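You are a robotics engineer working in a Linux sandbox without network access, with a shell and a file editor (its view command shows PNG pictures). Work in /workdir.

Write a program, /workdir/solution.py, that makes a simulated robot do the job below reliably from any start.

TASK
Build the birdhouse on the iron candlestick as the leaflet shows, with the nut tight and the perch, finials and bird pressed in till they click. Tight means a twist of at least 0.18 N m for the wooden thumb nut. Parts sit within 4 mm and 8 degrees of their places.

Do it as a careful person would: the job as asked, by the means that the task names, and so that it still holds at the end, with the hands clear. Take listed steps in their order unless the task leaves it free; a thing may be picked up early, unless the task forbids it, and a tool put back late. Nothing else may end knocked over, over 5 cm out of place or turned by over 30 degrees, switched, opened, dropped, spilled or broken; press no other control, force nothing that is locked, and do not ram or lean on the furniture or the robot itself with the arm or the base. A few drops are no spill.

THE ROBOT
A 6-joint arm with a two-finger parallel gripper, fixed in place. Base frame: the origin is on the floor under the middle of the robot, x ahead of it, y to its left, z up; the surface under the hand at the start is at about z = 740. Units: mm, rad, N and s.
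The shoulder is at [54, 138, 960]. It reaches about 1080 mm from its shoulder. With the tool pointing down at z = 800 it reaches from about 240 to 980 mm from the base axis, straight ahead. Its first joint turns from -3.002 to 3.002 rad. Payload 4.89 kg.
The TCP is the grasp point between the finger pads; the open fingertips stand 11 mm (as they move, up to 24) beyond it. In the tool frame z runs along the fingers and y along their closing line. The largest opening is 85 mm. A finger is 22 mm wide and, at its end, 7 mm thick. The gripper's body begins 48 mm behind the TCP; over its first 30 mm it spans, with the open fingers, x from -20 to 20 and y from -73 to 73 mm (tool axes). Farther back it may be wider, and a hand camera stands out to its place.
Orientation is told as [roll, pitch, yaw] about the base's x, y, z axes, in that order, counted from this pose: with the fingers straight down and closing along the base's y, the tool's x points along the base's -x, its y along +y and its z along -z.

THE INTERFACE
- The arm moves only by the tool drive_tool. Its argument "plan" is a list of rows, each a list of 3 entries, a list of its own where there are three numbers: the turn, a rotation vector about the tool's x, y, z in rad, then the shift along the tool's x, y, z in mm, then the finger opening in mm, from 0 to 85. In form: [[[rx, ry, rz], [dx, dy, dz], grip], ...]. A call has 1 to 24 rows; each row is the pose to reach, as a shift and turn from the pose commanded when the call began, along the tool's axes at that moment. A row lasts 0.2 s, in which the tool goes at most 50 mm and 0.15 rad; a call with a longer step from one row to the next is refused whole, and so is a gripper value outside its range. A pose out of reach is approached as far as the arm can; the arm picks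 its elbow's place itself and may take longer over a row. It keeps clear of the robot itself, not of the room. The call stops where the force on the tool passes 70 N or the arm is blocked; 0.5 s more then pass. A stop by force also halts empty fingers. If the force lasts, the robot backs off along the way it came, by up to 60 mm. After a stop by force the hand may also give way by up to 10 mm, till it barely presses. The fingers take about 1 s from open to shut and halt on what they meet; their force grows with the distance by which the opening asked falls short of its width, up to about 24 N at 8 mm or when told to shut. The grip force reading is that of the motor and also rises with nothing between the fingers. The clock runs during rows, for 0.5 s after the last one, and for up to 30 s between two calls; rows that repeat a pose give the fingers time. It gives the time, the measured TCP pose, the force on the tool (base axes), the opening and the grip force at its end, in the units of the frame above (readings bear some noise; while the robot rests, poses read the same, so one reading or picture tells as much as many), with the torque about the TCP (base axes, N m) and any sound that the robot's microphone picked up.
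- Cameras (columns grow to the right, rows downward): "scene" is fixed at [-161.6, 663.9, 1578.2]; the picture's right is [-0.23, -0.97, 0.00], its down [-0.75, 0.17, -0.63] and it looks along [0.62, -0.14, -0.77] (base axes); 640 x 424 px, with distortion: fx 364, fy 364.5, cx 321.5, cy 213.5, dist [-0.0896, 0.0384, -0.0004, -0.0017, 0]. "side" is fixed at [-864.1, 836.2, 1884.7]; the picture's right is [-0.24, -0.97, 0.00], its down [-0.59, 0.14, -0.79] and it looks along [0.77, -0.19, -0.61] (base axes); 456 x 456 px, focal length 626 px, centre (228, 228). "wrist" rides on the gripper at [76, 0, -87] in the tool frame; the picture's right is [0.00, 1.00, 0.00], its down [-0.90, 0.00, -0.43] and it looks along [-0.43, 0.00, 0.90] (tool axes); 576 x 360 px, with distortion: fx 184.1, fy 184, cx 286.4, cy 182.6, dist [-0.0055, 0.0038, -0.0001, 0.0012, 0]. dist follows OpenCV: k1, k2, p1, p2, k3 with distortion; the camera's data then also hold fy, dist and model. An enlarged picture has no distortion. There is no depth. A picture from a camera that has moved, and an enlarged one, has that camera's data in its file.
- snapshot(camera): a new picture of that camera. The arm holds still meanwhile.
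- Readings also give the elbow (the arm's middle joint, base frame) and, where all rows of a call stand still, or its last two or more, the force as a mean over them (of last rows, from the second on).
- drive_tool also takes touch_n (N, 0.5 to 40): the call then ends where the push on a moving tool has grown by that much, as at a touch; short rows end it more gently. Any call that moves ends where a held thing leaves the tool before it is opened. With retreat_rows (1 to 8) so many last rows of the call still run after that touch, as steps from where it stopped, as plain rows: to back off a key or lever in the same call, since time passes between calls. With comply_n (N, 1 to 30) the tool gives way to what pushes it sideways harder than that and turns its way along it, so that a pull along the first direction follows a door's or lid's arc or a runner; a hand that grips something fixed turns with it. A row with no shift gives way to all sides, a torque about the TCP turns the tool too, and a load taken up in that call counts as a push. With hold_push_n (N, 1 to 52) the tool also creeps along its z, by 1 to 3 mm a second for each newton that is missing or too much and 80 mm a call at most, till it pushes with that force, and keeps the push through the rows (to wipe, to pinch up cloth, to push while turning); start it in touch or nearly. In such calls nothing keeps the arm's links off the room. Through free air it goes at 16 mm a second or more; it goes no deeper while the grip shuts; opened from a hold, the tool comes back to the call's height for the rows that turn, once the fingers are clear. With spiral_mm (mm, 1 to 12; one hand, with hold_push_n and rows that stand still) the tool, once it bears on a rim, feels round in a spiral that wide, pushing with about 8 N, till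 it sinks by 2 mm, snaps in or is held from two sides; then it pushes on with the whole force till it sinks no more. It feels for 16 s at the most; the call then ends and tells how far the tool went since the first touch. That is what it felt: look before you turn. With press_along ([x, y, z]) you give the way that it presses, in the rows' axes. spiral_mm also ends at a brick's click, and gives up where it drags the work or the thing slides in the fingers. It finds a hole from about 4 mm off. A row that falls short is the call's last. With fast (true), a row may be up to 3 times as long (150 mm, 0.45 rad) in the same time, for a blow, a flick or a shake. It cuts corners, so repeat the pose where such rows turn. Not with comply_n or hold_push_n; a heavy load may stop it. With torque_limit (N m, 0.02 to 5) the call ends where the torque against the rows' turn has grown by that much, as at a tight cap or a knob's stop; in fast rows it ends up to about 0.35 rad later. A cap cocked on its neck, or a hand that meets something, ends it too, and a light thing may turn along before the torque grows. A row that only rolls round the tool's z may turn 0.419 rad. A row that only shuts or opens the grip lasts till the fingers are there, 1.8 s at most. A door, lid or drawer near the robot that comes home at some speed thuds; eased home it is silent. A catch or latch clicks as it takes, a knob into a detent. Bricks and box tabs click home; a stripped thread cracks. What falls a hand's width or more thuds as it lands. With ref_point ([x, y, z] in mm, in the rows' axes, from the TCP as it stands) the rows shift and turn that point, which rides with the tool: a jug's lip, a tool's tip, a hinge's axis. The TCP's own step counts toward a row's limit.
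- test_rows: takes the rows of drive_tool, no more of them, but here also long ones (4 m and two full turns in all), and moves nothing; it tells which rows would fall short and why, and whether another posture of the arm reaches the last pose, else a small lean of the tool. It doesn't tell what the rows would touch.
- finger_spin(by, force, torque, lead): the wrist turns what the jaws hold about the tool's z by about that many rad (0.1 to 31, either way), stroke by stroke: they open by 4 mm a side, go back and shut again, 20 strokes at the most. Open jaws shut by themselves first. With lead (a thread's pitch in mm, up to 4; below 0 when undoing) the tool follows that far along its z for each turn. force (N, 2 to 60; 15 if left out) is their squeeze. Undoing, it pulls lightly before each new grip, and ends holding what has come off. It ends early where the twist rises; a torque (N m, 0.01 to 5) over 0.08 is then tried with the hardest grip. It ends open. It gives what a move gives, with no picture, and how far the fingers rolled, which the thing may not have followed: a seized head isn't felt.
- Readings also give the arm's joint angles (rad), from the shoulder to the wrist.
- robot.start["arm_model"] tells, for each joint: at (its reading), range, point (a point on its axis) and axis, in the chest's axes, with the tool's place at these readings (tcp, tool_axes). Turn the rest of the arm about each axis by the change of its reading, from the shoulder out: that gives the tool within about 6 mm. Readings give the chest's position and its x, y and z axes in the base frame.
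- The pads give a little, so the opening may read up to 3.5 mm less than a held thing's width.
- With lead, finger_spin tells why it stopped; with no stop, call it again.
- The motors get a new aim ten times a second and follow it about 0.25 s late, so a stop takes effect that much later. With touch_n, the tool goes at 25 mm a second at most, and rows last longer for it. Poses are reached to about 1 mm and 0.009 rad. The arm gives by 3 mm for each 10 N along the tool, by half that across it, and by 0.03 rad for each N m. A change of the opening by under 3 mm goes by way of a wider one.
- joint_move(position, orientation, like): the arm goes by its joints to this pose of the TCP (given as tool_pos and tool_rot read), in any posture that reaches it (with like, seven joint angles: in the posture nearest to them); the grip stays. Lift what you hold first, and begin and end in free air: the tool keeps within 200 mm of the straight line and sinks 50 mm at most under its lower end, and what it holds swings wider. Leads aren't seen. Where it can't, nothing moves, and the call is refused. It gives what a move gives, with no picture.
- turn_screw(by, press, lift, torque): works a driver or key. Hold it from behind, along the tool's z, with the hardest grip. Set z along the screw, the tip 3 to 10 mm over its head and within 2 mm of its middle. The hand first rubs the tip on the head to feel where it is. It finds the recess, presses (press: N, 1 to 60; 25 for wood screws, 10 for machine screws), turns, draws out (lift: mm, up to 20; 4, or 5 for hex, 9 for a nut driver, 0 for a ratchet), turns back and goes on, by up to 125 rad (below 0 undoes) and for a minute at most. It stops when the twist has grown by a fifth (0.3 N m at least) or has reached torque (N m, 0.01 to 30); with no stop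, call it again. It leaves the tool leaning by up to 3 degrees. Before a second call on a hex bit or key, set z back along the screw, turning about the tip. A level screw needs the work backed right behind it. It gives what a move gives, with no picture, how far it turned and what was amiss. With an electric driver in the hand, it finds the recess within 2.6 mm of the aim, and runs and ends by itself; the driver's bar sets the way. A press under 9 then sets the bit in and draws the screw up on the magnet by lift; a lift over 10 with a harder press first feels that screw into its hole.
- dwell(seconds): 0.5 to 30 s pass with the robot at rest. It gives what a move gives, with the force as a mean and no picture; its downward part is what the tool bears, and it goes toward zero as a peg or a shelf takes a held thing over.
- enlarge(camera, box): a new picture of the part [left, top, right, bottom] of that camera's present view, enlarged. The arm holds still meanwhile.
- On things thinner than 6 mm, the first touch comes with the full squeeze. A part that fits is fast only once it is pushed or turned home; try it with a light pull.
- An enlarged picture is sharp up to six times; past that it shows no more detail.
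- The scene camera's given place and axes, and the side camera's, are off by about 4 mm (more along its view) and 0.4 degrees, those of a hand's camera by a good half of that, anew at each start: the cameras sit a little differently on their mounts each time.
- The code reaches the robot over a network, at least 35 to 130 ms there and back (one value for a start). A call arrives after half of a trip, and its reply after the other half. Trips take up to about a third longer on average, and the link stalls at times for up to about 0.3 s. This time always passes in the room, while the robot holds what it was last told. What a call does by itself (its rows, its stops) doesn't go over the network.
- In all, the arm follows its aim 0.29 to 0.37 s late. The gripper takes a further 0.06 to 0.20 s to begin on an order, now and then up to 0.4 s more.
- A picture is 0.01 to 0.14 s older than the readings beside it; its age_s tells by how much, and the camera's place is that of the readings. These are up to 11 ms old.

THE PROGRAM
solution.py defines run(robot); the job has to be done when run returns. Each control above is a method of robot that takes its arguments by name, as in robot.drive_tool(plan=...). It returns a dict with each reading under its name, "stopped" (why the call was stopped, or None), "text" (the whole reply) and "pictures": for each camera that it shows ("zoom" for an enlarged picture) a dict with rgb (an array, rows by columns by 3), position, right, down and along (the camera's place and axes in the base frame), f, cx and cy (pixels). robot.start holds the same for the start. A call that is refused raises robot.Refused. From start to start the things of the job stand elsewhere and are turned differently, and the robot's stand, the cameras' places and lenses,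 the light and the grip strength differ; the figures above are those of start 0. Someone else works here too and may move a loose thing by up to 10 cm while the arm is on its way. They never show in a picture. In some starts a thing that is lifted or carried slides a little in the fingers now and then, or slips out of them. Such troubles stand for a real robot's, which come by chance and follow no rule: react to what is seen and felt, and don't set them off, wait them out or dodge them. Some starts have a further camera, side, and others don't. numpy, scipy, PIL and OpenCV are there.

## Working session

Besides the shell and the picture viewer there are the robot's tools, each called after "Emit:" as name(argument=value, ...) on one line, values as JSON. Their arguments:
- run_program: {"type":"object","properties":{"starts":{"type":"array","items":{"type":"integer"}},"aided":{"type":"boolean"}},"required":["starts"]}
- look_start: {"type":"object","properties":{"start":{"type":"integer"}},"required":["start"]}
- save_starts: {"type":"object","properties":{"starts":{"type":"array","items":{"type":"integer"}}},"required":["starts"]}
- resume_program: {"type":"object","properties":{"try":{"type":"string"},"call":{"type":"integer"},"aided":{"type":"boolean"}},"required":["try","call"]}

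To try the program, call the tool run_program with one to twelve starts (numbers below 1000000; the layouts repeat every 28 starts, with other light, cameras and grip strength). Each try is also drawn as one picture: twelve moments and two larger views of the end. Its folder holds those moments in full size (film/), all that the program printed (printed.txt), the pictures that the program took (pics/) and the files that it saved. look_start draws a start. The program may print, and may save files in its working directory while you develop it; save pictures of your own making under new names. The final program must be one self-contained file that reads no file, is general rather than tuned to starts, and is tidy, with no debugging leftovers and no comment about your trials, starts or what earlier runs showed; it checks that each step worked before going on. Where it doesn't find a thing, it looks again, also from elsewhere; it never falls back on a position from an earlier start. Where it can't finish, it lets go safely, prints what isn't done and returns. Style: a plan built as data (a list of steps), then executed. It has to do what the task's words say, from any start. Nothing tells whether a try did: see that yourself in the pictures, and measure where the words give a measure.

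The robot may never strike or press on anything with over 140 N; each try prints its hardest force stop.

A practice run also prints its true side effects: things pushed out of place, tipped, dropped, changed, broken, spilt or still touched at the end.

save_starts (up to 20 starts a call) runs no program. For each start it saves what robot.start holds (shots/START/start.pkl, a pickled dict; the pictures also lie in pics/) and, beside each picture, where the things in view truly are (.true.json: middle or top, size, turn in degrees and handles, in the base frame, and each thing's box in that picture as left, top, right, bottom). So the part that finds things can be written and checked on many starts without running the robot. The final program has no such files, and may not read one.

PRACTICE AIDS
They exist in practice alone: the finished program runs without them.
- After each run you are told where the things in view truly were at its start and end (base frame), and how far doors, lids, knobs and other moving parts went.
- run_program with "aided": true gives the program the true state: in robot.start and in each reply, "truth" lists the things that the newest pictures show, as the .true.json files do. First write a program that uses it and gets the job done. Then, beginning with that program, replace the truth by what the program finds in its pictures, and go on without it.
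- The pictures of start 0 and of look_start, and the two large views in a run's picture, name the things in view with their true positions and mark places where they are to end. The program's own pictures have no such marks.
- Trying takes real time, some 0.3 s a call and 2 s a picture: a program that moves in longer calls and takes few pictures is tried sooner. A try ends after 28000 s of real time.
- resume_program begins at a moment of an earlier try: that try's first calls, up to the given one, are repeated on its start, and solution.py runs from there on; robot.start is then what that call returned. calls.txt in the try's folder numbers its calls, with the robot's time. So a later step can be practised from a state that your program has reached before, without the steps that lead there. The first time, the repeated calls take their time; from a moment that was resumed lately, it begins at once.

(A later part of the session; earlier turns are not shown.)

Emit:
run_program(starts=[1,2,3])

```text
start 1: the program ran to its end; ended at 113 s after 92 calls; force stops 0; side effects: house floor is still touched; picture: runs/018_start1/film.png
truly, at the start (base frame, mm): iron candlestick middle [611.0, 650.0, 787.0], turned -165.0 degrees; birdhouse floor middle [347.0, 629.0, 753.0], turned 142.0 degrees; plain back gable middle [429.0, 924.0, 815.0], turned -29.0 degrees; front gable middle [555.0, 853.0, 816.0], turned -29.0 degrees; side wall middle [792.0, 530.0, 784.0], turned -32.0 degrees; side wall middle [884.0, 473.0, 784.0], turned -32.0 degrees; birdhouse roof middle [667.0, 387.0, 786.0], turned 34.0 degrees; fence picket middle [685.0, 239.0, 773.0], turned -53.0 degrees; fence picket middle [725.0, 269.0, 773.0], turned -53.0 degrees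; fence picket middle [765.0, 299.0, 773.0], turned -53.0 degrees; fence picket middle [714.0, 201.0, 773.0], turned -53.0 degrees; fence picket middle [754.0, 231.0, 773.0], turned -53.0 degrees; fence picket middle [794.0, 261.0, 773.0], turned -53.0 degrees; wooden thumb nut middle [469.0, 463.0, 749.0], turned -168.0 degrees; pine perch middle [227.0, 820.0, 777.0], turned -54.0 degrees; ridge finial middle [292.0, 867.0, 774.0], turned -54.0 degrees
truly, at the end (base frame, mm): iron candlestick middle [611.0, 650.0, 787.0], turned -165.0 degrees; birdhouse floor middle [581.0, 328.0, 1216.0], turned 122.0 degrees; plain back gable middle [429.0, 924.0, 815.0], turned -29.0 degrees; front gable middle [555.0, 853.0, 816.0], turned -29.0 degrees; side wall middle [792.0, 530.0, 784.0], turned -32.0 degrees; side wall middle [884.0, 473.0, 784.0], turned -32.0 degrees; birdhouse roof middle [667.0, 387.0, 786.0], turned 34.0 degrees; fence picket middle [685.0, 239.0, 773.0], turned -53.0 degrees; fence picket middle [725.0, 269.0, 773.0], turned -53.0 degrees; fence picket middle [765.0, 299.0, 773.0], turned -53.0 degrees; fence picket middle [714.0, 201.0, 773.0], turned -53.0 degrees; fence picket middle [754.0, 231.0, 773.0], turned -53.0 degrees; fence picket middle [794.0, 261.0, 773.0], turned -53.0 degrees; wooden thumb nut middle [469.0, 463.0, 749.0], turned -168.0 degrees; pine perch middle [227.0, 820.0, 777.0], turned -54.0 degrees; ridge finial middle [292.0, 867.0, 774.0], turned -54.0 degrees
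#92 line_up Trouble the candlestick is not to be found
GAVE UP the candlestick is not to be found
calls 92 real 197

start 2: the program ran to its end; ended at 471 s after 208 calls; force stops 0; side effects: house perch is still touched; picture: runs/018_start2/film.png
truly, at the start (base frame, mm): iron candlestick middle [633.0, 570.0, 787.0], turned -56.0 degrees; birdhouse floor middle [389.0, 611.0, 753.0], turned 31.0 degrees; plain back gable middle [420.0, 837.0, 815.0], turned -42.0 degrees; front gable middle [527.0, 741.0, 816.0], turned -42.0 degrees; side wall middle [770.0, 459.0, 784.0], turned -44.0 degrees; side wall middle [847.0, 383.0, 784.0], turned -44.0 degrees; birdhouse roof middle [610.0, 321.0, 786.0], turned 144.0 degrees; fence picket middle [686.0, 163.0, 773.0], turned -23.0 degrees; fence picket middle [706.0, 209.0, 773.0], turned -23.0 degrees; fence picket middle [726.0, 255.0, 773.0], turned -23.0 degrees; fence picket middle [730.0, 144.0, 773.0], turned -23.0 degrees; fence picket middle [750.0, 190.0, 773.0], turned -23.0 degrees; fence picket middle [770.0, 236.0, 773.0], turned -23.0 degrees; wooden thumb nut middle [481.0, 486.0, 749.0], turned -117.0 degrees; pine perch middle [237.0, 738.0, 777.0], turned -31.0 degrees; ridge finial middle [278.0, 807.0, 774.0], turned -31.0 degrees
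truly, at the end (base frame, mm): iron candlestick middle [636.0, 572.0, 787.0], turned -55.0 degrees; birdhouse floor middle [618.0, 560.0, 828.0], turned -55.0 degrees; plain back gable middle [674.0, 598.0, 883.0], turned 125.0 degrees; front gable middle [610.0, 554.0, 883.0], turned -55.0 degrees; side wall middle [664.0, 542.0, 869.0], turned 35.0 degrees; side wall middle [618.0, 608.0, 869.0], turned 35.0 degrees; birdhouse roof middle [610.0, 321.0, 786.0], turned 144.0 degrees; fence picket middle [686.0, 163.0, 773.0], turned -23.0 degrees; fence picket middle [706.0, 209.0, 773.0], turned -23.0 degrees; fence picket middle [726.0, 255.0, 773.0], turned -23.0 degrees; fence picket middle [730.0, 144.0, 773.0], turned -23.0 degrees; fence picket middle [750.0, 190.0, 773.0], turned -23.0 degrees; fence picket middle [770.0, 236.0, 773.0], turned -23.0 degrees; wooden thumb nut middle [636.0, 572.0, 836.0], turned -74.0 degrees; pine perch middle [589.0, 540.0, 869.0], turned -54.0 degrees; ridge finial middle [278.0, 807.0, 774.0], turned -31.0 degrees
#61 pick Trouble the nut has been moved
#208 click Trouble the perch does not click
GAVE UP the perch does not click
calls 208 real 682

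start 3: the program ran to its end; ended at 338 s after 118 calls; force stops 0; side effects: house front is still touched; picture: runs/018_start3/film.png
truly, at the start (base frame, mm): iron candlestick middle [470.0, 623.0, 787.0], turned -134.0 degrees; birdhouse floor middle [241.0, 640.0, 753.0], turned -53.0 degrees; plain back gable middle [366.0, 923.0, 815.0], turned -20.0 degrees; front gable middle [501.0, 874.0, 816.0], turned -20.0 degrees; side wall middle [652.0, 560.0, 784.0], turned -54.0 degrees; side wall middle [715.0, 472.0, 784.0], turned -54.0 degrees; birdhouse roof middle [522.0, 390.0, 786.0], turned -154.0 degrees; fence picket middle [585.0, 260.0, 773.0], turned -40.0 degrees; fence picket middle [617.0, 298.0, 773.0], turned -40.0 degrees; fence picket middle [649.0, 337.0, 773.0], turned -40.0 degrees; fence picket middle [622.0, 229.0, 773.0], turned -40.0 degrees; fence picket middle [654.0, 268.0, 773.0], turned -40.0 degrees; fence picket middle [686.0, 306.0, 773.0], turned -40.0 degrees; wooden thumb nut middle [354.0, 421.0, 749.0], turned -8.0 degrees; pine perch middle [166.0, 844.0, 777.0], turned -38.0 degrees; ridge finial middle [214.0, 907.0, 774.0], turned -38.0 degrees
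truly, at the end (base frame, mm): iron candlestick middle [470.0, 623.0, 787.0], turned -136.0 degrees; birdhouse floor middle [454.0, 608.0, 828.0], turned -46.0 degrees; plain back gable middle [498.0, 651.0, 882.0], turned 134.0 degrees; front gable middle [446.0, 599.0, 908.0], turned -46.0 degrees; side wall middle [652.0, 560.0, 784.0], turned -54.0 degrees; side wall middle [715.0, 472.0, 784.0], turned -54.0 degrees; birdhouse roof middle [522.0, 390.0, 786.0], turned -154.0 degrees; fence picket middle [585.0, 260.0, 773.0], turned -40.0 degrees; fence picket middle [617.0, 298.0, 773.0], turned -40.0 degrees; fence picket middle [649.0, 337.0, 773.0], turned -40.0 degrees; fence picket middle [622.0, 229.0, 773.0], turned -40.0 degrees; fence picket middle [654.0, 268.0, 773.0], turned -40.0 degrees; fence picket middle [686.0, 306.0, 773.0], turned -40.0 degrees; wooden thumb nut middle [470.0, 623.0, 836.0], turned -25.0 degrees; pine perch middle [166.0, 844.0, 777.0], turned -38.0 degrees; ridge finial middle [214.0, 907.0, 774.0], turned -38.0 degrees
#118 inspect Trouble the front gable cannot be made out in the fingers
GAVE UP the front gable cannot be made out in the fingers
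calls 118 real 516
```

```bash
cd /workdir && ls && wc -l src/*.py dev/*.py && cat mk.sh && ls runs | tail -20
```

```text
__pycache__
dev
mk.sh
mont.py
pics
runs
shots
solution.py
src
start0
   188 src/a_geometry.py
   158 src/b_kit.py
   255 src/c_vision.py
   105 src/d_arm.py
   250 src/e_plan.py
   298 src/f_build.py
    13 dev/c1.py
    22 dev/c2.py
    15 dev/c3.py
    19 dev/c4.py
    32 dev/dims.py
    38 dev/e1.py
    30 dev/e2.py
    29 dev/e3.py
    29 dev/e4.py
    14 dev/e5.py
    20 dev/e6.py
    22 dev/e7.py
    13 dev/h.py
    51 dev/harness.py
    86 dev/lib0.py
    68 dev/log.py
     9 dev/off.py
    17 dev/p1.py
    21 dev/r1.py
    27 dev/t1.py
    14 dev/t2.py
    35 dev/t3.py
    31 dev/t4.py
     7 dev/truths.py
   133 dev/vis0.py
  2049 total
#!/bin/sh
cd /workdir; cat src/*.py dev/harness.py dev/log.py "$@" > solution.py && python3 -m py_compile solution.py
008_start0
009_start0
010_start0
011_start0
012_start0
013_start0
014_start0
015_start0
016_start0
016_start1
016_start2
016_start3
016_start4
016_start5
017_start1
017_start10
017_start7
018_start1
018_start2
018_start3
```

```bash
cd /workdir && cat src/a_geometry.py src/b_kit.py
```

```text
"""Builds the birdhouse on the iron candlestick, as its leaflet shows.

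Lengths are in mm and forces in N. Angles are in degrees, except for joint angles and rotation vectors.
"""
import functools
import itertools
import math
from dataclasses import dataclass, replace

import cv2
import numpy as np
from scipy.optimize import least_squares
from scipy.spatial import ConvexHull
from scipy.spatial.transform import Rotation


class Trouble(Exception):
    """A step did not work."""


# ---------------------------------------------------------------- poses and shapes

class Pose:
    """A rigid placement. pose @ pose composes; pose @ points places the points."""

    def __init__(self, p=(0, 0, 0), R=np.eye(3)):
        self.p, self.R = np.array(p, float), np.array(R, float)

    def __matmul__(self, other):
        if isinstance(other, Pose):
            return Pose(self.R @ other.p + self.p, self.R @ other.R)
        return np.asarray(other, float) @ self.R.T + self.p

    def inverse(self):
        return Pose(-self.R.T @ self.p, self.R.T)

    def moved(self, shift):
        return Pose(self.p + shift, self.R)

    def rotvec(self):
        return Rotation.from_matrix(self.R).as_rotvec()

    def angle(self):
        return math.degrees(np.linalg.norm(self.rotvec()))

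    def yaw(self):
        return math.degrees(math.atan2(self.R[1, 0], self.R[0, 0]))

    def towards(self, other, share):
        step = self.inverse() @ other
        return self @ twist(np.r_[step.p, step.rotvec()] * share)


def twist(x):
    return Pose(x[:3], Rotation.from_rotvec(x[3:]).as_matrix())


def turn(axis, degrees):
    return Pose(R=Rotation.from_euler(axis, degrees, degrees=True).as_matrix())


def at(x=0.0, y=0.0, z=0.0, yaw=0.0):
    return Pose((x, y, z), turn("z", yaw).R)


X, Y, Z = np.eye(3)
DOWN = Pose(R=np.diag([-1.0, 1.0, -1.0]))


def box(x0, x1, y0, y1, z0, z1):
    return np.array(list(itertools.product((x0, x1), (y0, y1), (z0, z1))), float)


def plate(outline, y0, y1):
    """An (x, z) outline, drawn out along y."""
    return np.array([(x, y, z) for x, z in outline for y in (y0, y1)], float)


def lathe(*profile, sides=20):
    """A (radius, z) profile, turned round z."""
    a = np.arange(sides) * 2 * np.pi / sides
    return np.concatenate([np.c_[r * np.cos(a), r * np.sin(a), np.full(sides, z)] for r, z in profile])


def egg(x, z, length, width, height, pitch=0.0):
    ball = lathe(*[(math.sin(u), math.cos(u)) for u in np.linspace(0.1, np.pi - 0.1, 10)], sides=16)
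    return at(x, 0, z) @ turn("y", -pitch) @ (ball[:, [2, 0, 1]] * [length, width, height])


def slot(x, y, length, width):
    """The rim of a slot in the plane z = 0, with that plane's normal."""
    corners = [(-1, -1), (1, -1), (1, 1), (-1, 1)]
    return np.array([(x + i * length / 2, y + j * width / 2, 0) for i, j in corners]), Z


def bore(pose, radius):
    """The rim of a round hole in the xy plane of a pose, with that plane's normal."""
    return pose @ lathe((radius, 0)), pose.R[:, 2]


class Shape:
    """A union of convex solids, with the rims of its holes and points along all its edges."""

    def __init__(self, solids, rims=(), colour=None, step=2.5):
        self.solids, self.colour, self.planes, edges = solids, colour, [], []
        for points in solids:
            hull = ConvexHull(points)
            normal, corner = hull.equations[:, :3], hull.simplices
            self.planes.append(np.unique(hull.equations.round(5), axis=0))
            i, k = np.nonzero(hull.neighbors > np.arange(len(normal))[:, None])
            j = hull.neighbors[i, k]
            rows = np.c_[points[corner[i, (k + 1) % 3]], points[corner[i, (k + 2) % 3]], normal[i], normal[j]]
            edges.append(rows[(normal[i] * normal[j]).sum(1) < 0.99999])
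        edges += [np.c_[loop, np.roll(loop, -1, 0), np.tile(n, (len(loop), 2))] for loop, n in rims]
        start, end, left, right = np.split(np.concatenate(edges), 4, axis=1)
        length = np.linalg.norm(end - start, axis=1)
        count = np.maximum(1, np.round(length / step)).astype(int)
        e = np.repeat(np.arange(len(count)), count)
        along = (np.arange(len(e)) - np.repeat(np.cumsum(count) - count, count) + 0.5) / count[e]
        self.points = start[e] + along[:, None] * (end - start)[e]
        self.tangent = ((end - start) / length[:, None])[e]
        self.weight = np.minimum(1, (length / count)[e] / step)
        self.left, self.right = left[e], right[e]
        bend = (self.left * self.right).sum(1)
        self.sharp = (bend < 0.8) | (bend > 0.999999)
        self.corners = np.concatenate(solids)
        self.low, self.high = self.corners.min(0), self.corners.max(0)
        self.middle, self.radius = (self.low + self.high) / 2, np.linalg.norm(self.high - self.low) / 2

    def inner(self):
        """Points spread evenly through the shape."""
        points = np.random.default_rng(0).uniform(self.low, self.high, (3000, 3))
        return points[self.depths(points) < -1.5][:60]

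    def depths(self, points):
        """How far outside each point lies."""
        return np.min([(points @ planes[:, :3].T + planes[:, 3]).max(1) for planes in self.planes], axis=0)

    def hides(self, points, eye, margin):
        """Which points lie behind this shape, grown by the margin, as seen from the eye."""
        hidden = np.zeros(len(points), bool)
        ray = points - eye
        aside = np.linalg.norm(np.cross(ray, self.middle - eye), axis=1)
        near = np.nonzero(aside < (self.radius + 3) * np.linalg.norm(ray, axis=1))[0]
        for planes in self.planes if len(near) else ():
            a = points[near] @ planes[:, :3].T + planes[:, 3] - margin
            b = planes[:, :3] @ eye + planes[:, 3] - margin
            cut = a / np.where(a == b, 1e-9, a - b)
            enter = np.where((a > 0) & (b <= 0), cut, 0).max(1)
            leave = np.where((a <= 0) & (b > 0), cut, 1).min(1)
            hidden[near] |= (enter < leave) & ~((a > 0) & (b > 0)).any(1)
        return hidden

    def outline(self, eye):
        """The edge points that show from the eye."""
        ray = eye - self.points
        a, b = (ray * self.left).sum(1) > 0, (ray * self.right).sum(1) > 0
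        shown = np.nonzero((a != b) | (self.sharp & a & b))[0]
        return shown[~self.hides(self.points[shown], eye, -0.15)]

    def distance(self, points, far):
        """How near the nearest of the points is, up to far."""
        points = points[((points > self.low - far) & (points < self.high + far)).all(1)]
        return self.depths(points).min(initial=far)


@dataclass(eq=False)
class Thing:
    name: str
    shape: Shape
    pose: Pose

    def middle(self):
        return self.pose @ self.shape.middle

    def corners(self):
        return self.pose @ self.shape.corners

    def gap(self, other, far):
        """The room between two things, up to far."""
        if np.linalg.norm(self.middle() - other.middle()) > self.shape.radius + other.shape.radius + far:
            return far
        relative = self.pose.inverse() @ other.pose
        return min(self.shape.distance(relative @ other.shape.points, far),
                   other.shape.distance(relative.inverse() @ self.shape.points, far))


# ---------------------------------------------------------------- the kit

GABLE_Y, WALL_X, PICKET_Y, PICKET_XS = 42.0, 40.0, -94.0, (19.0, -19.0, 41.0, -41.0, 63.0, -63.0)
PERCH_Z, PEAK_Z, RIDGE_Z, FINIAL_Y = 41.0, 122.0, 92.0, 50.0
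TABLE_Z, SEAT_Z, STUD_Z = 740.0, 86.7, 95.0
PEG = lathe((4, 0), (4, -11), sides=12)


def gable(*rims):
    """Origin: the middle of the lower edge. The cleats that guide the walls are on the +y side."""
    cleats = [plate([(x + s * 3.5, 1), (x + s * 11.5, 1), (x + s * 11.5, 61.6), (x + s * 6.5, 61.6),
                     (x + s * 3.5, 56)], 6.01, 11) for x in (-WALL_X, WALL_X) for s in (-1, 1)]
    board = plate([(-52, 0), (52, 0), (52, 70), (0, PEAK_Z), (-52, 70)], -6, 6)
    return Shape([board, box(-25, 25, -6, 6, -11, -0.01), *cleats], rims, "red")


CANDLESTICK = Shape([box(-62, 62, -62, 62, 0, 8.7), lathe((46, 8.71), (46, 14), (12, 30), sides=32),
                     lathe((36, 68), (36, 74.7), sides=32), box(-10.9, 10.9, -10.9, 10.9, 74.71, 84.1),
                     lathe((4, 84.11), (4, STUD_Z), sides=12)], colour="black")
FLOOR = Shape([box(-76, 76, -104.5, 60.5, -12, 0), box(-20, 20, -71.5, -55, 0.01, 15)],
              [slot(0, 0, 24.8, 24.8), slot(0, GABLE_Y, 53.5, 15), slot(0, -GABLE_Y, 53.5, 15),
               *[slot(x, PICKET_Y, 17.4, 9.1) for x in PICKET_XS]], "green")
NUT = Shape([lathe((17, 0), (17, 15.4), (15, 18), sides=32)], colour="brown")
BACK_GABLE = gable()
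FRONT_GABLE = gable(bore(at(0, -6, 74.7) @ turn("x", 90), 15), bore(at(0, 6, 74.7) @ turn("x", -90), 15),
                    bore(at(0, -6, PERCH_Z) @ turn("x", 90), 6))
WALL = Shape([box(-35.3, 35.3, -3, 3, 0, 77)], colour="red")
PICKET = Shape([plate([(-7, 0), (7, 0), (7, 43), (0, 52), (-7, 43)], -3, 3)], colour="white")
ROOF = Shape([box(-9.55, 9.55, -64, 64, 68, RIDGE_Z),
              *[plate([(s * 0.01, 65.6), (s * 65.6, 0), (s * 69.4, 3.8), (s * 3.8, 69.4)], -64, 64) for s in (-1, 1)]],
             [bore(at(0, y, RIDGE_Z), 5.8) for y in (-FINIAL_Y, 0, FINIAL_Y)], "grey")
FINIAL = Shape([lathe((8.1, 0.01), (8.1, 3.7), (5, 6.6)), lathe((5, 6.61), (8.5, 11.8), (8.5, 21.6), (2.8, 28.4)),
                lathe((2.8, 28.41), (0.65, 34.5)), PEG], colour="white")
PERCH = Shape([lathe((6.6, 0.01), (6.6, 2.6), (5, 5.3)), lathe((5, 5.31), (5, 28.6)),
               lathe((5, 28.61), (8, 30), (8, 36.4), (4.5, 39.6), (1, 40)), PEG], colour="pine")
BIRD = Shape([egg(1.7, 20.8, 20, 11.5, 11.5, 14.3), egg(15.9, 33.6, 8, 8, 8), egg(-20.5, 24.1, 13.5, 4, 3.6, -19.5),
              at(0, 0, 33.6) @ turn("y", 90) @ lathe((2.2, 24.1), (0.2, 30.3), sides=8),
              lathe((6.8, 0.01), (6.8, 3)), lathe((2.5, 3.01), (2.5, 12), sides=12), PEG], colour="blue")
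LEAFLET = Shape([np.array([(x, y, z) for x in (-211, 211) for y, z in ((0, 0), (149, 263), (191, 0))])], colour="white")


def holder(length, width, height, rims):
    return Shape([box(-length / 2, length / 2, -width / 2, width / 2, 0, height)],
                 [(loop + Z * height, normal) for loop, normal in rims])


PICKET_ROWS = list(itertools.product((-24, 24), (-50, 0, 50)))
GABLE_RACK = holder(270, 60, 19.5, [slot(x, 0, 53.5, 15) for x in (-72, 72)])
WALL_RACK = holder(210, 48, 20, [slot(x, 0, 74, 9.1) for x in (-54, 54)])
PICKET_RACK = holder(90, 150, 17.5, [slot(x, y, 17.4, 9.1) for x, y in PICKET_ROWS])
TRAY = holder(90, 138, 22, [bore(at(x, y), 5.8) for x in (-24, 24) for y in (-40, 40)])

# What stands together on the table: (name, shape, pose), the thing that carries the others first.
GROUPS = [
    [("floor", FLOOR, at(z=12))],
    [("candlestick", CANDLESTICK, at())],
    [("roof", ROOF, at())],
    [("gable rack", GABLE_RACK, at()), ("front gable", FRONT_GABLE, at(72, 0, 19.6)),
     ("back gable", BACK_GABLE, at(-72, 0, 19.6))],
    [("wall rack", WALL_RACK, at()), ("wall 1", WALL, at(-54, 0, 6)), ("wall 2", WALL, at(54, 0, 6))],
    [("leaflet", LEAFLET, at())],
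    [("picket rack", PICKET_RACK, at()),
     *[(f"picket {i + 1}", PICKET, at(x, y, 6.5)) for i, (x, y) in enumerate(PICKET_ROWS)]],
    [("tray", TRAY, at()), ("perch", PERCH, at(-24, -40, 22)), ("finial 1", FINIAL, at(24, -40, 22)),
     ("finial 2", FINIAL, at(-24, 40, 22)), ("bird", BIRD, at(24, 40, 22, 90))],
    [("nut", NUT, at())],
]

# The turns about its z that leave a part as it was.
ROUND = range(0, 360, 30)
TURNS = {NUT: ROUND, FINIAL: ROUND, PERCH: ROUND, WALL: (0, 180), PICKET: (0, 180), ROOF: (0, 180)}


# ---------------------------------------------------------------- the robot's build

SHOULDER = np.array([60.0, 0.0, 960.0])
UPPER_ARM, FOREARM, WRIST_SIDE, WRIST_OUT, WRIST_TO_TCP = 425.0, 392.0, 134.0, 100.0, 242.0
ROLL_LIMIT = 2.98
CAMERA_MOUNT = at(75.6, 0, -87.5) @ turn("y", -25.5) @ turn("z", 90)


def fingertip(opening):
    """How far the fingertips stand beyond the TCP."""
    return math.sqrt(57.15 ** 2 - (opening / 2 - 5.6) ** 2) - 32.9


def pads(opening):
    tip = fingertip(opening)
    half = [(11, tip - 37.5), (11, tip - 4), (9.8, tip - 1.2), (7, tip)]
    outline = [(s * x, z) for x, z in half for s in (-1, 1)]
    return [plate(outline, s * opening / 2, s * (opening / 2 + 6.6)) for s in (-1, 1)]


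@functools.cache
def hand_shape(opening):
    """The gripper and its camera in the tool frame."""
    def link(half_width, side, *joints, radius=6.5):
        return np.array([(x, side * (y + radius * math.cos(a)), z + radius * math.sin(a)) for y, z in joints
                         for a in np.arange(8) * np.pi / 4 for x in (-half_width, half_width)])

    inner, tip = opening / 2, fingertip(opening)
    swing = math.asin((inner - 5.6) / 57.15) - 0.70
    knuckle = (30.6 + 31.8 * math.cos(swing + 0.13), -83.4 - 31.8 * math.sin(swing + 0.13))
    solids = [lathe((38, -78), (42, -150), (42, -200), sides=12), box(-20, 20, -38, 38, -78, -62),
              box(-56, -38, -17, 17, -135, -70), CAMERA_MOUNT @ box(-19, 19, -19, 19, -32, -8), *pads(opening)]
    for side in (-1, 1):
        solids += [link(7.5, side, (inner + 6.5, tip - 30), (inner + 7.8, tip - 45), (inner + 25.7, tip - 51)),
                   link(19.5, side, (inner + 7.8, tip - 45), (12.7, -77)),
                   link(13.5, side, (inner + 25.7, tip - 51), knuckle, (30.6, -83.4))]
    return Shape(solids, step=4)


def hand_at(tool, opening):
    return Thing("hand", hand_shape(round(min(85, max(1, opening)))), tool)


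def joints_for(tool):
    """The six joint angles for a tool pose, and how much farther the arm could stretch."""
    axis = tool.R[:, 2]
    wrist = tool.p - WRIST_TO_TCP * axis - SHOULDER
    pan = math.atan2(wrist[1], wrist[0]) - math.asin(WRIST_SIDE / max(WRIST_SIDE, math.hypot(*wrist[:2])))
    out, side = np.array([math.cos(pan), math.sin(pan), 0]), np.array([-math.sin(pan), math.cos(pan), 0])
    link = np.cross(axis, side)
    bend = math.atan2(np.linalg.norm(link), axis @ side)
    link /= np.linalg.norm(link) + 1e-12
    x, z = (wrist - WRIST_OUT * link) @ out, (wrist - WRIST_OUT * link)[2]
    elbow = math.acos(np.clip((x * x + z * z - UPPER_ARM ** 2 - FOREARM ** 2) / (2 * UPPER_ARM * FOREARM), -1, 1))
    lift = math.atan2(x, z) - math.atan2(FOREARM * math.sin(elbow), UPPER_ARM + FOREARM * math.cos(elbow))
    pitch = lift + elbow + math.atan2(link[2], link @ out)
    roll = math.atan2(link @ tool.R[:, 1], -link @ tool.R[:, 0])
    return np.array([pan, lift, elbow, pitch, bend, roll]), UPPER_ARM + FOREARM - math.hypot(x, z)


def arm_at(joints):
    """The tool pose for six joint angles, and points along the wrist and the forearm."""
    pan, lift, elbow, pitch, bend, roll = joints
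    out, side = np.array([math.cos(pan), math.sin(pan), 0]), np.array([-math.sin(pan), math.cos(pan), 0])
    fore = math.sin(lift + elbow) * out + math.cos(lift + elbow) * Z
    end = SHOULDER + UPPER_ARM * (math.sin(lift) * out + math.cos(lift) * Z) + FOREARM * fore
    link = math.cos(pitch - lift - elbow) * out + math.sin(pitch - lift - elbow) * Z
    wrist = end + WRIST_SIDE * side + WRIST_OUT * link
    axis = math.cos(bend) * side + math.sin(bend) * np.cross(side, link)
    x = -math.cos(roll) * link - math.sin(roll) * np.cross(axis, link)
    points = [wrist, wrist - WRIST_OUT * link, end + WRIST_SIDE / 2 * side, *[end - d * fore for d in (0, 80, 160, 240)]]
    return Pose(wrist + WRIST_TO_TCP * axis, np.c_[x, np.cross(axis, x), axis]), np.array(points)


def reachable(tool, spare=3.0):
    joints, slack = joints_for(tool)
    return slack >= spare and abs(joints[5]) < ROLL_LIMIT and 0.35 < joints[4] < np.pi - 0.35


def polar(point):
    """Radius and bearing of a point about the arm's base."""
    x, y = np.asarray(point)[:2] - SHOULDER[:2]
    return math.hypot(x, y), math.degrees(math.atan2(y, x))
```

```bash
cd /workdir && cat src/c_vision.py src/d_arm.py
```

```text
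# ---------------------------------------------------------------- seeing

# log(red / green), log(blue / green) and log brightness: of the table's wood, and of each colour against the wood.
WOOD = (0.27, -0.37, 4.6)
TONES = {"green": (-0.39, 0.05, 0.0), "black": (-0.16, 0.27, -0.8), "brown": (0.07, 0.05, -0.35),
         "grey": (-0.23, 0.32, -0.1), "red": (0.73, 0.19, -0.6), "white": (-0.15, 0.21, 0.25),
         "pine": (0.02, -0.03, 0.1), "blue": (-0.6, 0.65, 0.05), "wood": (0, 0, 0)}


class View:
    """An undistorted picture with its camera's pose, and the hand as it stood."""

    def __init__(self, rgb, focal, centre, camera, hand):
        self.rgb, self.focal, self.centre, self.camera, self.hand = rgb, focal, np.array(centre), camera, hand
        self.smooth = cv2.GaussianBlur(rgb.astype(np.float32), (0, 0), 0.7)

    def pixels(self, local):
        return local[..., :2] / np.maximum(local[..., 2:], 1) * self.focal + self.centre

    def project(self, points):
        return self.pixels(self.camera.inverse() @ points)

    def contains(self, pixels):
        return ((pixels > 2) & (pixels < np.array(self.rgb.shape[1::-1]) - 3)).all(-1)

    def in_sight(self, points, others):
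        """Which points lie in the picture with nothing before them."""
        local = self.camera.inverse() @ points
        seen = self.contains(self.pixels(local)) & (local[:, 2] > 20)
        for other in (self.hand, *others):
            back = other.pose.inverse()
            seen[seen] = ~other.shape.hides(back @ points[seen], back @ self.camera.p, 1 if other is self.hand else -0.8)
        return seen

    def shown(self, thing, others):
        """The edge points of a thing that are in sight."""
        index = thing.shape.outline(thing.pose.inverse() @ self.camera.p)
        return index[self.in_sight(thing.pose @ thing.shape.points[index], [o for o in others if o.name != thing.name])]

    def tones(self):
        red, green, blue = np.moveaxis(np.log(self.smooth + 6), 2, 0)
        tones = np.stack([red - green, blue - green, (red + green + blue) / 3], axis=2)
        some = tones[::4, ::4].reshape(-1, 3)
        wood = some[(abs(some - WOOD) < (0.12, 0.15, 0.8)).all(1)]
        return tones - np.float32(np.median(wood, axis=0) if len(wood) > 0.1 * len(some) else WOOD)

    def likeness(self, colour):
        """How well each pixel fits a colour, from 0 to 1."""
        tone = np.float32(TONES[colour])
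        doubt = np.float32([0.06 + 0.2 * np.hypot(*tone[:2])] * 2 + [0.4])
        return np.exp(-(((self.tones - tone) / doubt) ** 2).sum(2) / 2)

    def coloured(self, things, others):
        """How well the picture shows the colours of the things where they are thought to be."""
        values = []
        for thing in (t for t in things if t.shape.colour):
            points = thing.pose @ thing.shape.inner
            points = points[self.in_sight(points, [o for o in (*things, *others) if o.name != thing.name])]
            values += list(lookup(self.likeness(thing.shape.colour), self.project(points)))
        return np.mean(values) if values else 0.0

    def edge_maps(self):
        """For each of eight directions, how clearly an edge runs that way near each pixel."""
        dx, dy = (cv2.Sobel(self.smooth, -1, *order, scale=0.25) for order in ((1, 0), (0, 1)))
        xx, yy, xy = (dx * dx).sum(2), (dy * dy).sum(2), (dx * dy).sum(2)
        strength, across = (xx + yy) / (xx + yy + 150), np.arctan2(2 * xy, xx - yy) / 2
        maps = [strength * np.sin(across - k * math.pi / 8) ** 12 for k in range(8)]
        return np.array([sum(cv2.dilate(m, np.ones((size, size))) for size in (3, 7, 13)) / 3 for m in maps])


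def lookup(image, pixels, *layer):
    """The values of an image at the nearest pixels, 0 outside it."""
    column, row = np.moveaxis(np.rint(pixels).astype(int), -1, 0)
    inside = (column >= 0) & (row >= 0) & (column < image.shape[-1]) & (row < image.shape[-2])
    return image[(*layer, row * inside, column * inside)] * inside


def sample(image, pixels):
    pixels = pixels.astype(np.float32)
    return cv2.remap(image, pixels[..., 0], pixels[..., 1], cv2.INTER_LINEAR, borderMode=cv2.BORDER_REPLICATE)


class Edges:
    """The edge points of some things that show in a view, paired with edges of the picture."""

    def __init__(self, view, things, others):
        picks = [(thing, view.shown(thing, others)) for thing in things]
        self.view = view
        self.points = np.concatenate([t.pose @ t.shape.points[i] for t, i in picks])
        self.tangent = np.concatenate([t.shape.tangent[i] @ t.pose.R.T for t, i in picks])
        self.length = np.concatenate([t.shape.weight[i] for t, i in picks])

    def place(self, motion):
        """Projects the points after a motion of the things."""
        view = self.view
        to_camera = view.camera.inverse() @ motion
        local = to_camera @ self.points
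        self.pixels, self.scale = view.pixels(local), view.focal / local[:, 2]
        along = view.pixels(local + self.tangent @ to_camera.R.T) - self.pixels
        size = np.linalg.norm(along, axis=1) + 1e-9
        self.along = along / size[:, None]
        self.normal = self.along[:, ::-1] * [-1, 1]
        self.expected = self.length * np.minimum(1, size / self.scale)

    def pair(self, motion, reach):
        """Finds the likeliest edge of the picture across each point, within about reach."""
        self.place(motion)
        span = int(max(3, reach * np.median(self.scale))) + 2
        steps = np.arange(-span, span + 1)
        grid = self.pixels[:, None] + steps[None, :, None] * self.normal[:, None]
        profile = sum(sample(self.view.smooth, grid + k * self.along[:, None]) for k in (-2, 0, 2)) / 3
        slope = np.linalg.norm(profile[:, 2:] - profile[:, :-2], axis=2)
        before, middle, after = slope[:, :-2], slope[:, 1:-1], slope[:, 2:]
        strength = middle * ((middle >= before) & (middle > after))
        offset = steps[2:-2] + np.clip((before - after) / np.minimum(before - 2 * middle + after, -1e-6), -1, 1) / 2
        merit = strength ** 2.5 / (strength ** 2 + 64) * np.exp(-2 * (offset / span) ** 2)
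        best = np.arange(len(merit)), merit.argmax(1)
        self.found = self.pixels + offset[best][:, None] * self.normal
        self.weight = self.expected * strength[best] ** 2 / (strength[best] ** 2 + 25)

    def misfit(self, motion, frame):
        """How far each point lies from its edge in pixels, and how that changes with a twist in the frame."""
        to_camera = self.view.camera.inverse()
        points = motion @ self.points
        local = to_camera @ points
        error = ((self.view.pixels(local) - self.found) * self.normal).sum(1)
        pull = np.c_[self.normal, -(self.normal * local[:, :2]).sum(1) / local[:, 2]] * self.scale[:, None]
        pull = pull @ (to_camera @ frame).R
        return error, np.c_[pull, np.cross(frame.inverse() @ points, pull)]


ON_TABLE = (20, 20, 0.3, 0.1, 0.1, 10)
ROUGHLY_ON_TABLE = (20, 20, 3, 0.5, 0.5, 10)


def fit(things, views, others, frame, spread, reach):
    """Moves things as one body till their edges lie on those in the views.

    The spread is the doubt about their pose along and about the axes of the frame. Returns the motion and the
    share of the edges that the pictures bear out.
    """
    edges = [e for e in (Edges(view, things, [*others, *things]) for view in views) if len(e.points) > 5]
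    stiffness = np.r_[spread[:3], np.radians(spread[3:])] ** -2.0
    x, motion = np.zeros(6), Pose()
    if not edges:
        return motion, 0.0
    for width in [*np.geomspace(reach, 0.7, 3 + round(2.5 * math.log(reach / 0.7))), 0.7]:
        for e in edges:
            e.pair(motion, width)
        for _ in range(3):
            matrix, vector = np.diag(stiffness), -stiffness * x
            for e in edges:
                error, jacobian = e.misfit(motion, frame)
                soft = np.maximum(0.6, width * e.scale / 4)
                weighted = jacobian.T * (e.weight / (1 + (error / soft) ** 2) ** 2 / (2 * soft) ** 2)
                matrix, vector = matrix + weighted @ jacobian, vector - weighted @ error
            x += np.linalg.solve(matrix, vector)
            motion = frame @ twist(x) @ frame.inverse()
    borne = sum(e.weight[abs(e.misfit(motion, frame)[0]) < np.maximum(1, 0.5 * e.scale)].sum() for e in edges)
    return motion, borne / sum(e.expected.sum() for e in edges)


def guesses(view, things, others, region, count=6):
    """Slides and turns things as one body over a round region of the table: (middle, radius).

    Returns the motions that suit the colours and edges of the view best.
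    """
    painted = [t for t in things if t.shape.colour]
    key = max(painted, key=lambda t: t.shape.radius)
    maps = {colour: view.likeness(colour) for colour in {t.shape.colour for t in painted}}
    anchor = key.pose @ key.shape.inner[np.argmin(np.linalg.norm(key.shape.inner - key.shape.middle, axis=1))]
    random = np.random.default_rng(0)
    edges = np.concatenate([np.c_[t.pose @ t.shape.points - anchor, t.shape.tangent @ t.pose.R.T,
                                  t.shape.left @ t.pose.R.T, t.shape.right @ t.pose.R.T, t.shape.sharp] for t in things])
    share = np.concatenate([t.shape.weight * (1 if t.shape.colour else 0.3) for t in things])
    points, tangent, left, right, sharp = np.split(random.choice(edges, 400, p=share / share.sum()), [3, 6, 9, 12], 1)

    def rate(trials, with_edges=True):
        """Each trial is a place for the anchor and a turn about it."""
        spin, spots = Rotation.from_rotvec(-trials[:, 3:] * Z, degrees=True).as_matrix(), trials[:, None, :3]
        colour = np.mean([lookup(maps[t.shape.colour], view.project(spots + (t.pose @ t.shape.inner - anchor) @ spin))
                         .mean(1) for t in painted], axis=0)
        if not with_edges:
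            return colour
        placed = spots + points @ spin
        a, b = (((view.camera.p - placed) * (side @ spin)).sum(2) > 0 for side in (left, right))
        facing, pixels = (a != b) | ((sharp.T > 0) & a & b), view.project(placed)
        dx, dy = np.moveaxis(view.project(placed + tangent @ spin) - pixels, 2, 0)
        layer = np.rint(np.arctan2(dy, dx) * 8 / np.pi).astype(int) % 8
        return colour * (lookup(view.edge_maps, pixels, layer) * facing).sum(1) / (1 + facing.sum(1))

    def best(trials, count, apart):
        scores = np.concatenate([rate(chunk) for chunk in np.array_split(trials, 1 + len(trials) // 1000)])
        trials, chosen = trials[np.argsort(-scores)], []
        while len(trials) and len(chosen) < count:
            chosen.append(trials[0])
            offset = abs(trials - trials[0])
            trials = trials[(offset[:, :2].max(1) > apart * step) | (abs((offset[:, 3] + 180) % 360 - 180) > apart * 10)]
        return np.array(chosen)

    step = np.clip(key.shape.radius / 8, 4, 16)
    width = round(4 * key.shape.radius * view.focal / (view.camera.p[2] - anchor[2]))
    contrast = maps[key.shape.colour] - cv2.blur(maps[key.shape.colour], (width, width))
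    contrast *= cv2.blur(view.likeness("wood"), (width, width)) > 0.1
    middle, radius = region
    x, y = np.mgrid[-radius:radius:step, -radius:radius:step].reshape(2, -1)
    spots = np.c_[x + middle[0], y + middle[1], np.full(len(x), anchor[2])][np.hypot(x, y) < radius]
    merit = lookup(contrast, view.project(spots))
    spots = spots[merit > 0.15][np.argsort(-merit[merit > 0.15])]
    spots = spots[view.in_sight(spots, others)][:1500]
    if not len(spots):
        return []
    turned = [np.c_[spots, np.full(len(spots), yaw)] for yaw in range(0, 360, 10)]
    trials = np.concatenate([group[np.argsort(-rate(group, False))[:200]] for group in turned])
    for scatter in 0.7, 0.4, 0.2:
        trials = best(trials, 60, 1.5)
        trials = np.concatenate([trials, *(trials + random.normal(0, scatter, (30, *trials.shape)) * (step, step, 0, 10))])
    return [at(*trial) @ Pose(-anchor) for trial in best(trials, count, 2.5)]


def calibrate(thing, views, finger_view, fingers):
    """Corrects the views for the true seat of the hand's camera. Returns that correction and the thing's pose.

    The views show the thing with the hand turned about. The finger view shows the finger pads.
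    """
    def sighting(target, view, spread, reach):
        motion, _ = fit([target], [view], [], target.pose, spread, reach)
        rough = Thing(target.name, target.shape, motion @ target.pose)
        motion, quality = fit([rough], [view], [], rough.pose, (3, 3, 3, 2, 2, 2), 1.5)
        return [(view, target, view.project(motion @ rough.corners()))] if quality > 0.5 else []

    def misfit(x):
        errors = [x / ([5] * 3 + [0.01] * 3 + [20] * 3 + [0.002, 0.002, 0.2])]
        for view, target, pixels in seen:
            pose = target.pose @ twist(x[6:]) if target is thing else target.pose
            error = view.pixels((view.camera @ twist(x[:6])).inverse() @ pose @ target.shape.corners) - pixels
            errors.append(error.ravel() * 4 / math.sqrt(len(error)))
        return np.concatenate(errors)

    thing, correction = Thing(thing.name, thing.shape, thing.pose), Pose()
    for spread, reach, with_fingers in ((10, 10, 5, 0.6, 0.6, 3), 14, False), ((2, 2, 2, 0.3, 0.3, 1), 2.5, True):
        seen = [s for view in views for s in sighting(thing, view, spread, reach)]
        if len(seen) < 3:
            raise Trouble("the hand's camera could not be calibrated")
        if with_fingers:
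            seen += sighting(fingers, finger_view, spread, reach)
        x = least_squares(misfit, np.zeros(12), loss="soft_l1", x_scale="jac").x
        thing.pose, correction = thing.pose @ twist(x[6:]), correction @ twist(x[:6])
        for view in (*views, finger_view):
            view.camera = view.camera @ twist(x[:6])
    return correction, thing.pose


# ---------------------------------------------------------------- moving

class Arm:
    """The robot's controls, in poses of the base frame."""

    def __init__(self, robot):
        self.robot, self.mount, self.grip = robot, CAMERA_MOUNT, 85.0
        self.read(robot.start)
        self.aim = self.tool

    def read(self, reply):
        self.reply = reply
        self.tool = Pose(reply["tool_pos"], Rotation.from_euler("xyz", reply["tool_rot"]).as_matrix() @ DOWN.R)
        self.opening, self.force = reply["grip_width"], np.array(reply["force"])

    def follow(self, waypoints, stride=45.0, **options):
        """Goes straight from one pose to the next. Returns why it was stopped, if it was."""
        poses = [self.aim]
        for goal in waypoints:
            start = poses[-1]
            step = start.inverse() @ goal
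            count = max(1, math.ceil(np.linalg.norm(step.p) / stride), math.ceil(step.angle() / min(7, stride / 4)))
            poses += [start.towards(goal, (k + 1) / count) for k in range(count)]
        poses = poses[1:]
        while poses:
            steps = [self.aim.inverse() @ pose for pose in poses[:24]]
            steps = list(itertools.takewhile(lambda s: s.angle() < 110, steps))
            goal, poses = poses[len(steps) - 1], poses[len(steps):]
            plan = [[s.rotvec().tolist(), s.p.tolist(), self.grip] for s in steps]
            self.read(self.robot.drive_tool(plan=plan, **options))
            strayed = np.linalg.norm(self.tool.p - goal.p) > 5 or {"comply_n", "hold_push_n"} & set(options)
            self.aim = self.tool if strayed or self.reply["stopped"] else goal.towards(self.tool, 0.35)
            if self.reply["stopped"]:
                return self.reply["stopped"]
        return None

    def set_grip(self, opening):
        self.grip = float(opening)
        self.read(self.robot.drive_tool(plan=[[[0, 0, 0], [0, 0, 0], self.grip]]))

    def rest(self, seconds=0.5):
        self.read(self.robot.dwell(seconds=seconds))

    def look(self, points, margin=12.0):
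        """An enlarged picture from the hand's camera that takes in the points."""
        wide = self.robot.start["pictures"]["wrist"]
        camera, size = self.tool @ self.mount, np.array(wide["rgb"].shape[1::-1], float)
        local = camera.inverse() @ points
        depth = np.maximum(local[:, 2:], 30)
        pixels = local[:, :2] / depth * wide["f"] + [wide["cx"], wide["cy"]]
        low, high = (pixels - margin * wide["f"] / depth).min(0), (pixels + margin * wide["f"] / depth).max(0)
        half = size / 2 * np.clip(((high - low) / size).max(), 1 / 6, 1)
        centre = np.clip((low + high) / 2, half, size - half)
        return self.enlarge(np.r_[centre - half, centre + half])

    def enlarge(self, corners):
        picture = self.robot.enlarge(camera="wrist", box=[float(c) for c in corners])["pictures"]["zoom"]
        return View(picture["rgb"], picture["f"], (picture["cx"] - 0.5, picture["cy"] - 0.5),
                    self.tool @ self.mount, hand_at(self.tool, self.opening))

    def panorama(self):
        """A sharp picture of all that the hand's camera sees before the fingers, put together from six."""
        wide = self.robot.start["pictures"]["wrist"]
        size = np.array(wide["rgb"].shape[1::-1]) // 3
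        rgb, centre = np.zeros((6 * size[1] - 8, 9 * size[0] - 12, 3), np.uint8), 3 * np.array([wide["cx"], wide["cy"]]) - 8
        for corner in itertools.product(range(3), range(2)):
            tile = self.enlarge(np.r_[corner * size, corner * size + size])
            scale = 3 * wide["f"] / tile.focal
            cv2.warpAffine(tile.rgb, np.c_[np.eye(2) * scale, centre - scale * tile.centre], rgb.shape[1::-1], rgb,
                           cv2.INTER_LINEAR, cv2.BORDER_TRANSPARENT)
        return View(rgb, 3 * wide["f"], centre, tile.camera, tile.hand)


def viewpoint(point, distance, yaw, tilt=0.0, above=10.0, aside=0.0):
    """The tool pose that has a point at a distance from the camera, so far above and beside its axis."""
    attitude = turn("z", yaw) @ turn("y", tilt) @ DOWN
    return attitude.moved(point - attitude @ CAMERA_MOUNT @ turn("x", above) @ turn("y", aside) @ (Z * distance))


def outward(point):
    return turn("z", polar(point)[1]) @ X


def drawn_in(tool):
    """The pose, moved towards the robot as far as the arm's reach demands."""
    while joints_for(tool)[1] < 4 and polar(tool.p)[0] > 400:
        tool = tool.moved(-2 * outward(tool.p))
    return tool


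def rise(pose, height):
    path = []
    while pose.p[2] < height - 0.1:
        pose = drawn_in(pose.moved(Z * min(25, height - pose.p[2])))
        path.append(pose)
    return path


def swing(start, goal):
    """Poses from start to goal with the joints turning evenly, so that the wrist stays within its range."""
    a, b = joints_for(start)[0], joints_for(goal)[0]
    count = math.ceil(max(abs(b - a).max() / 0.11, np.linalg.norm(goal.p - start.p) / 40, 1))
    return [arm_at(a + (b - a) * k / count)[0] for k in range(1, count)] + [goal]
```

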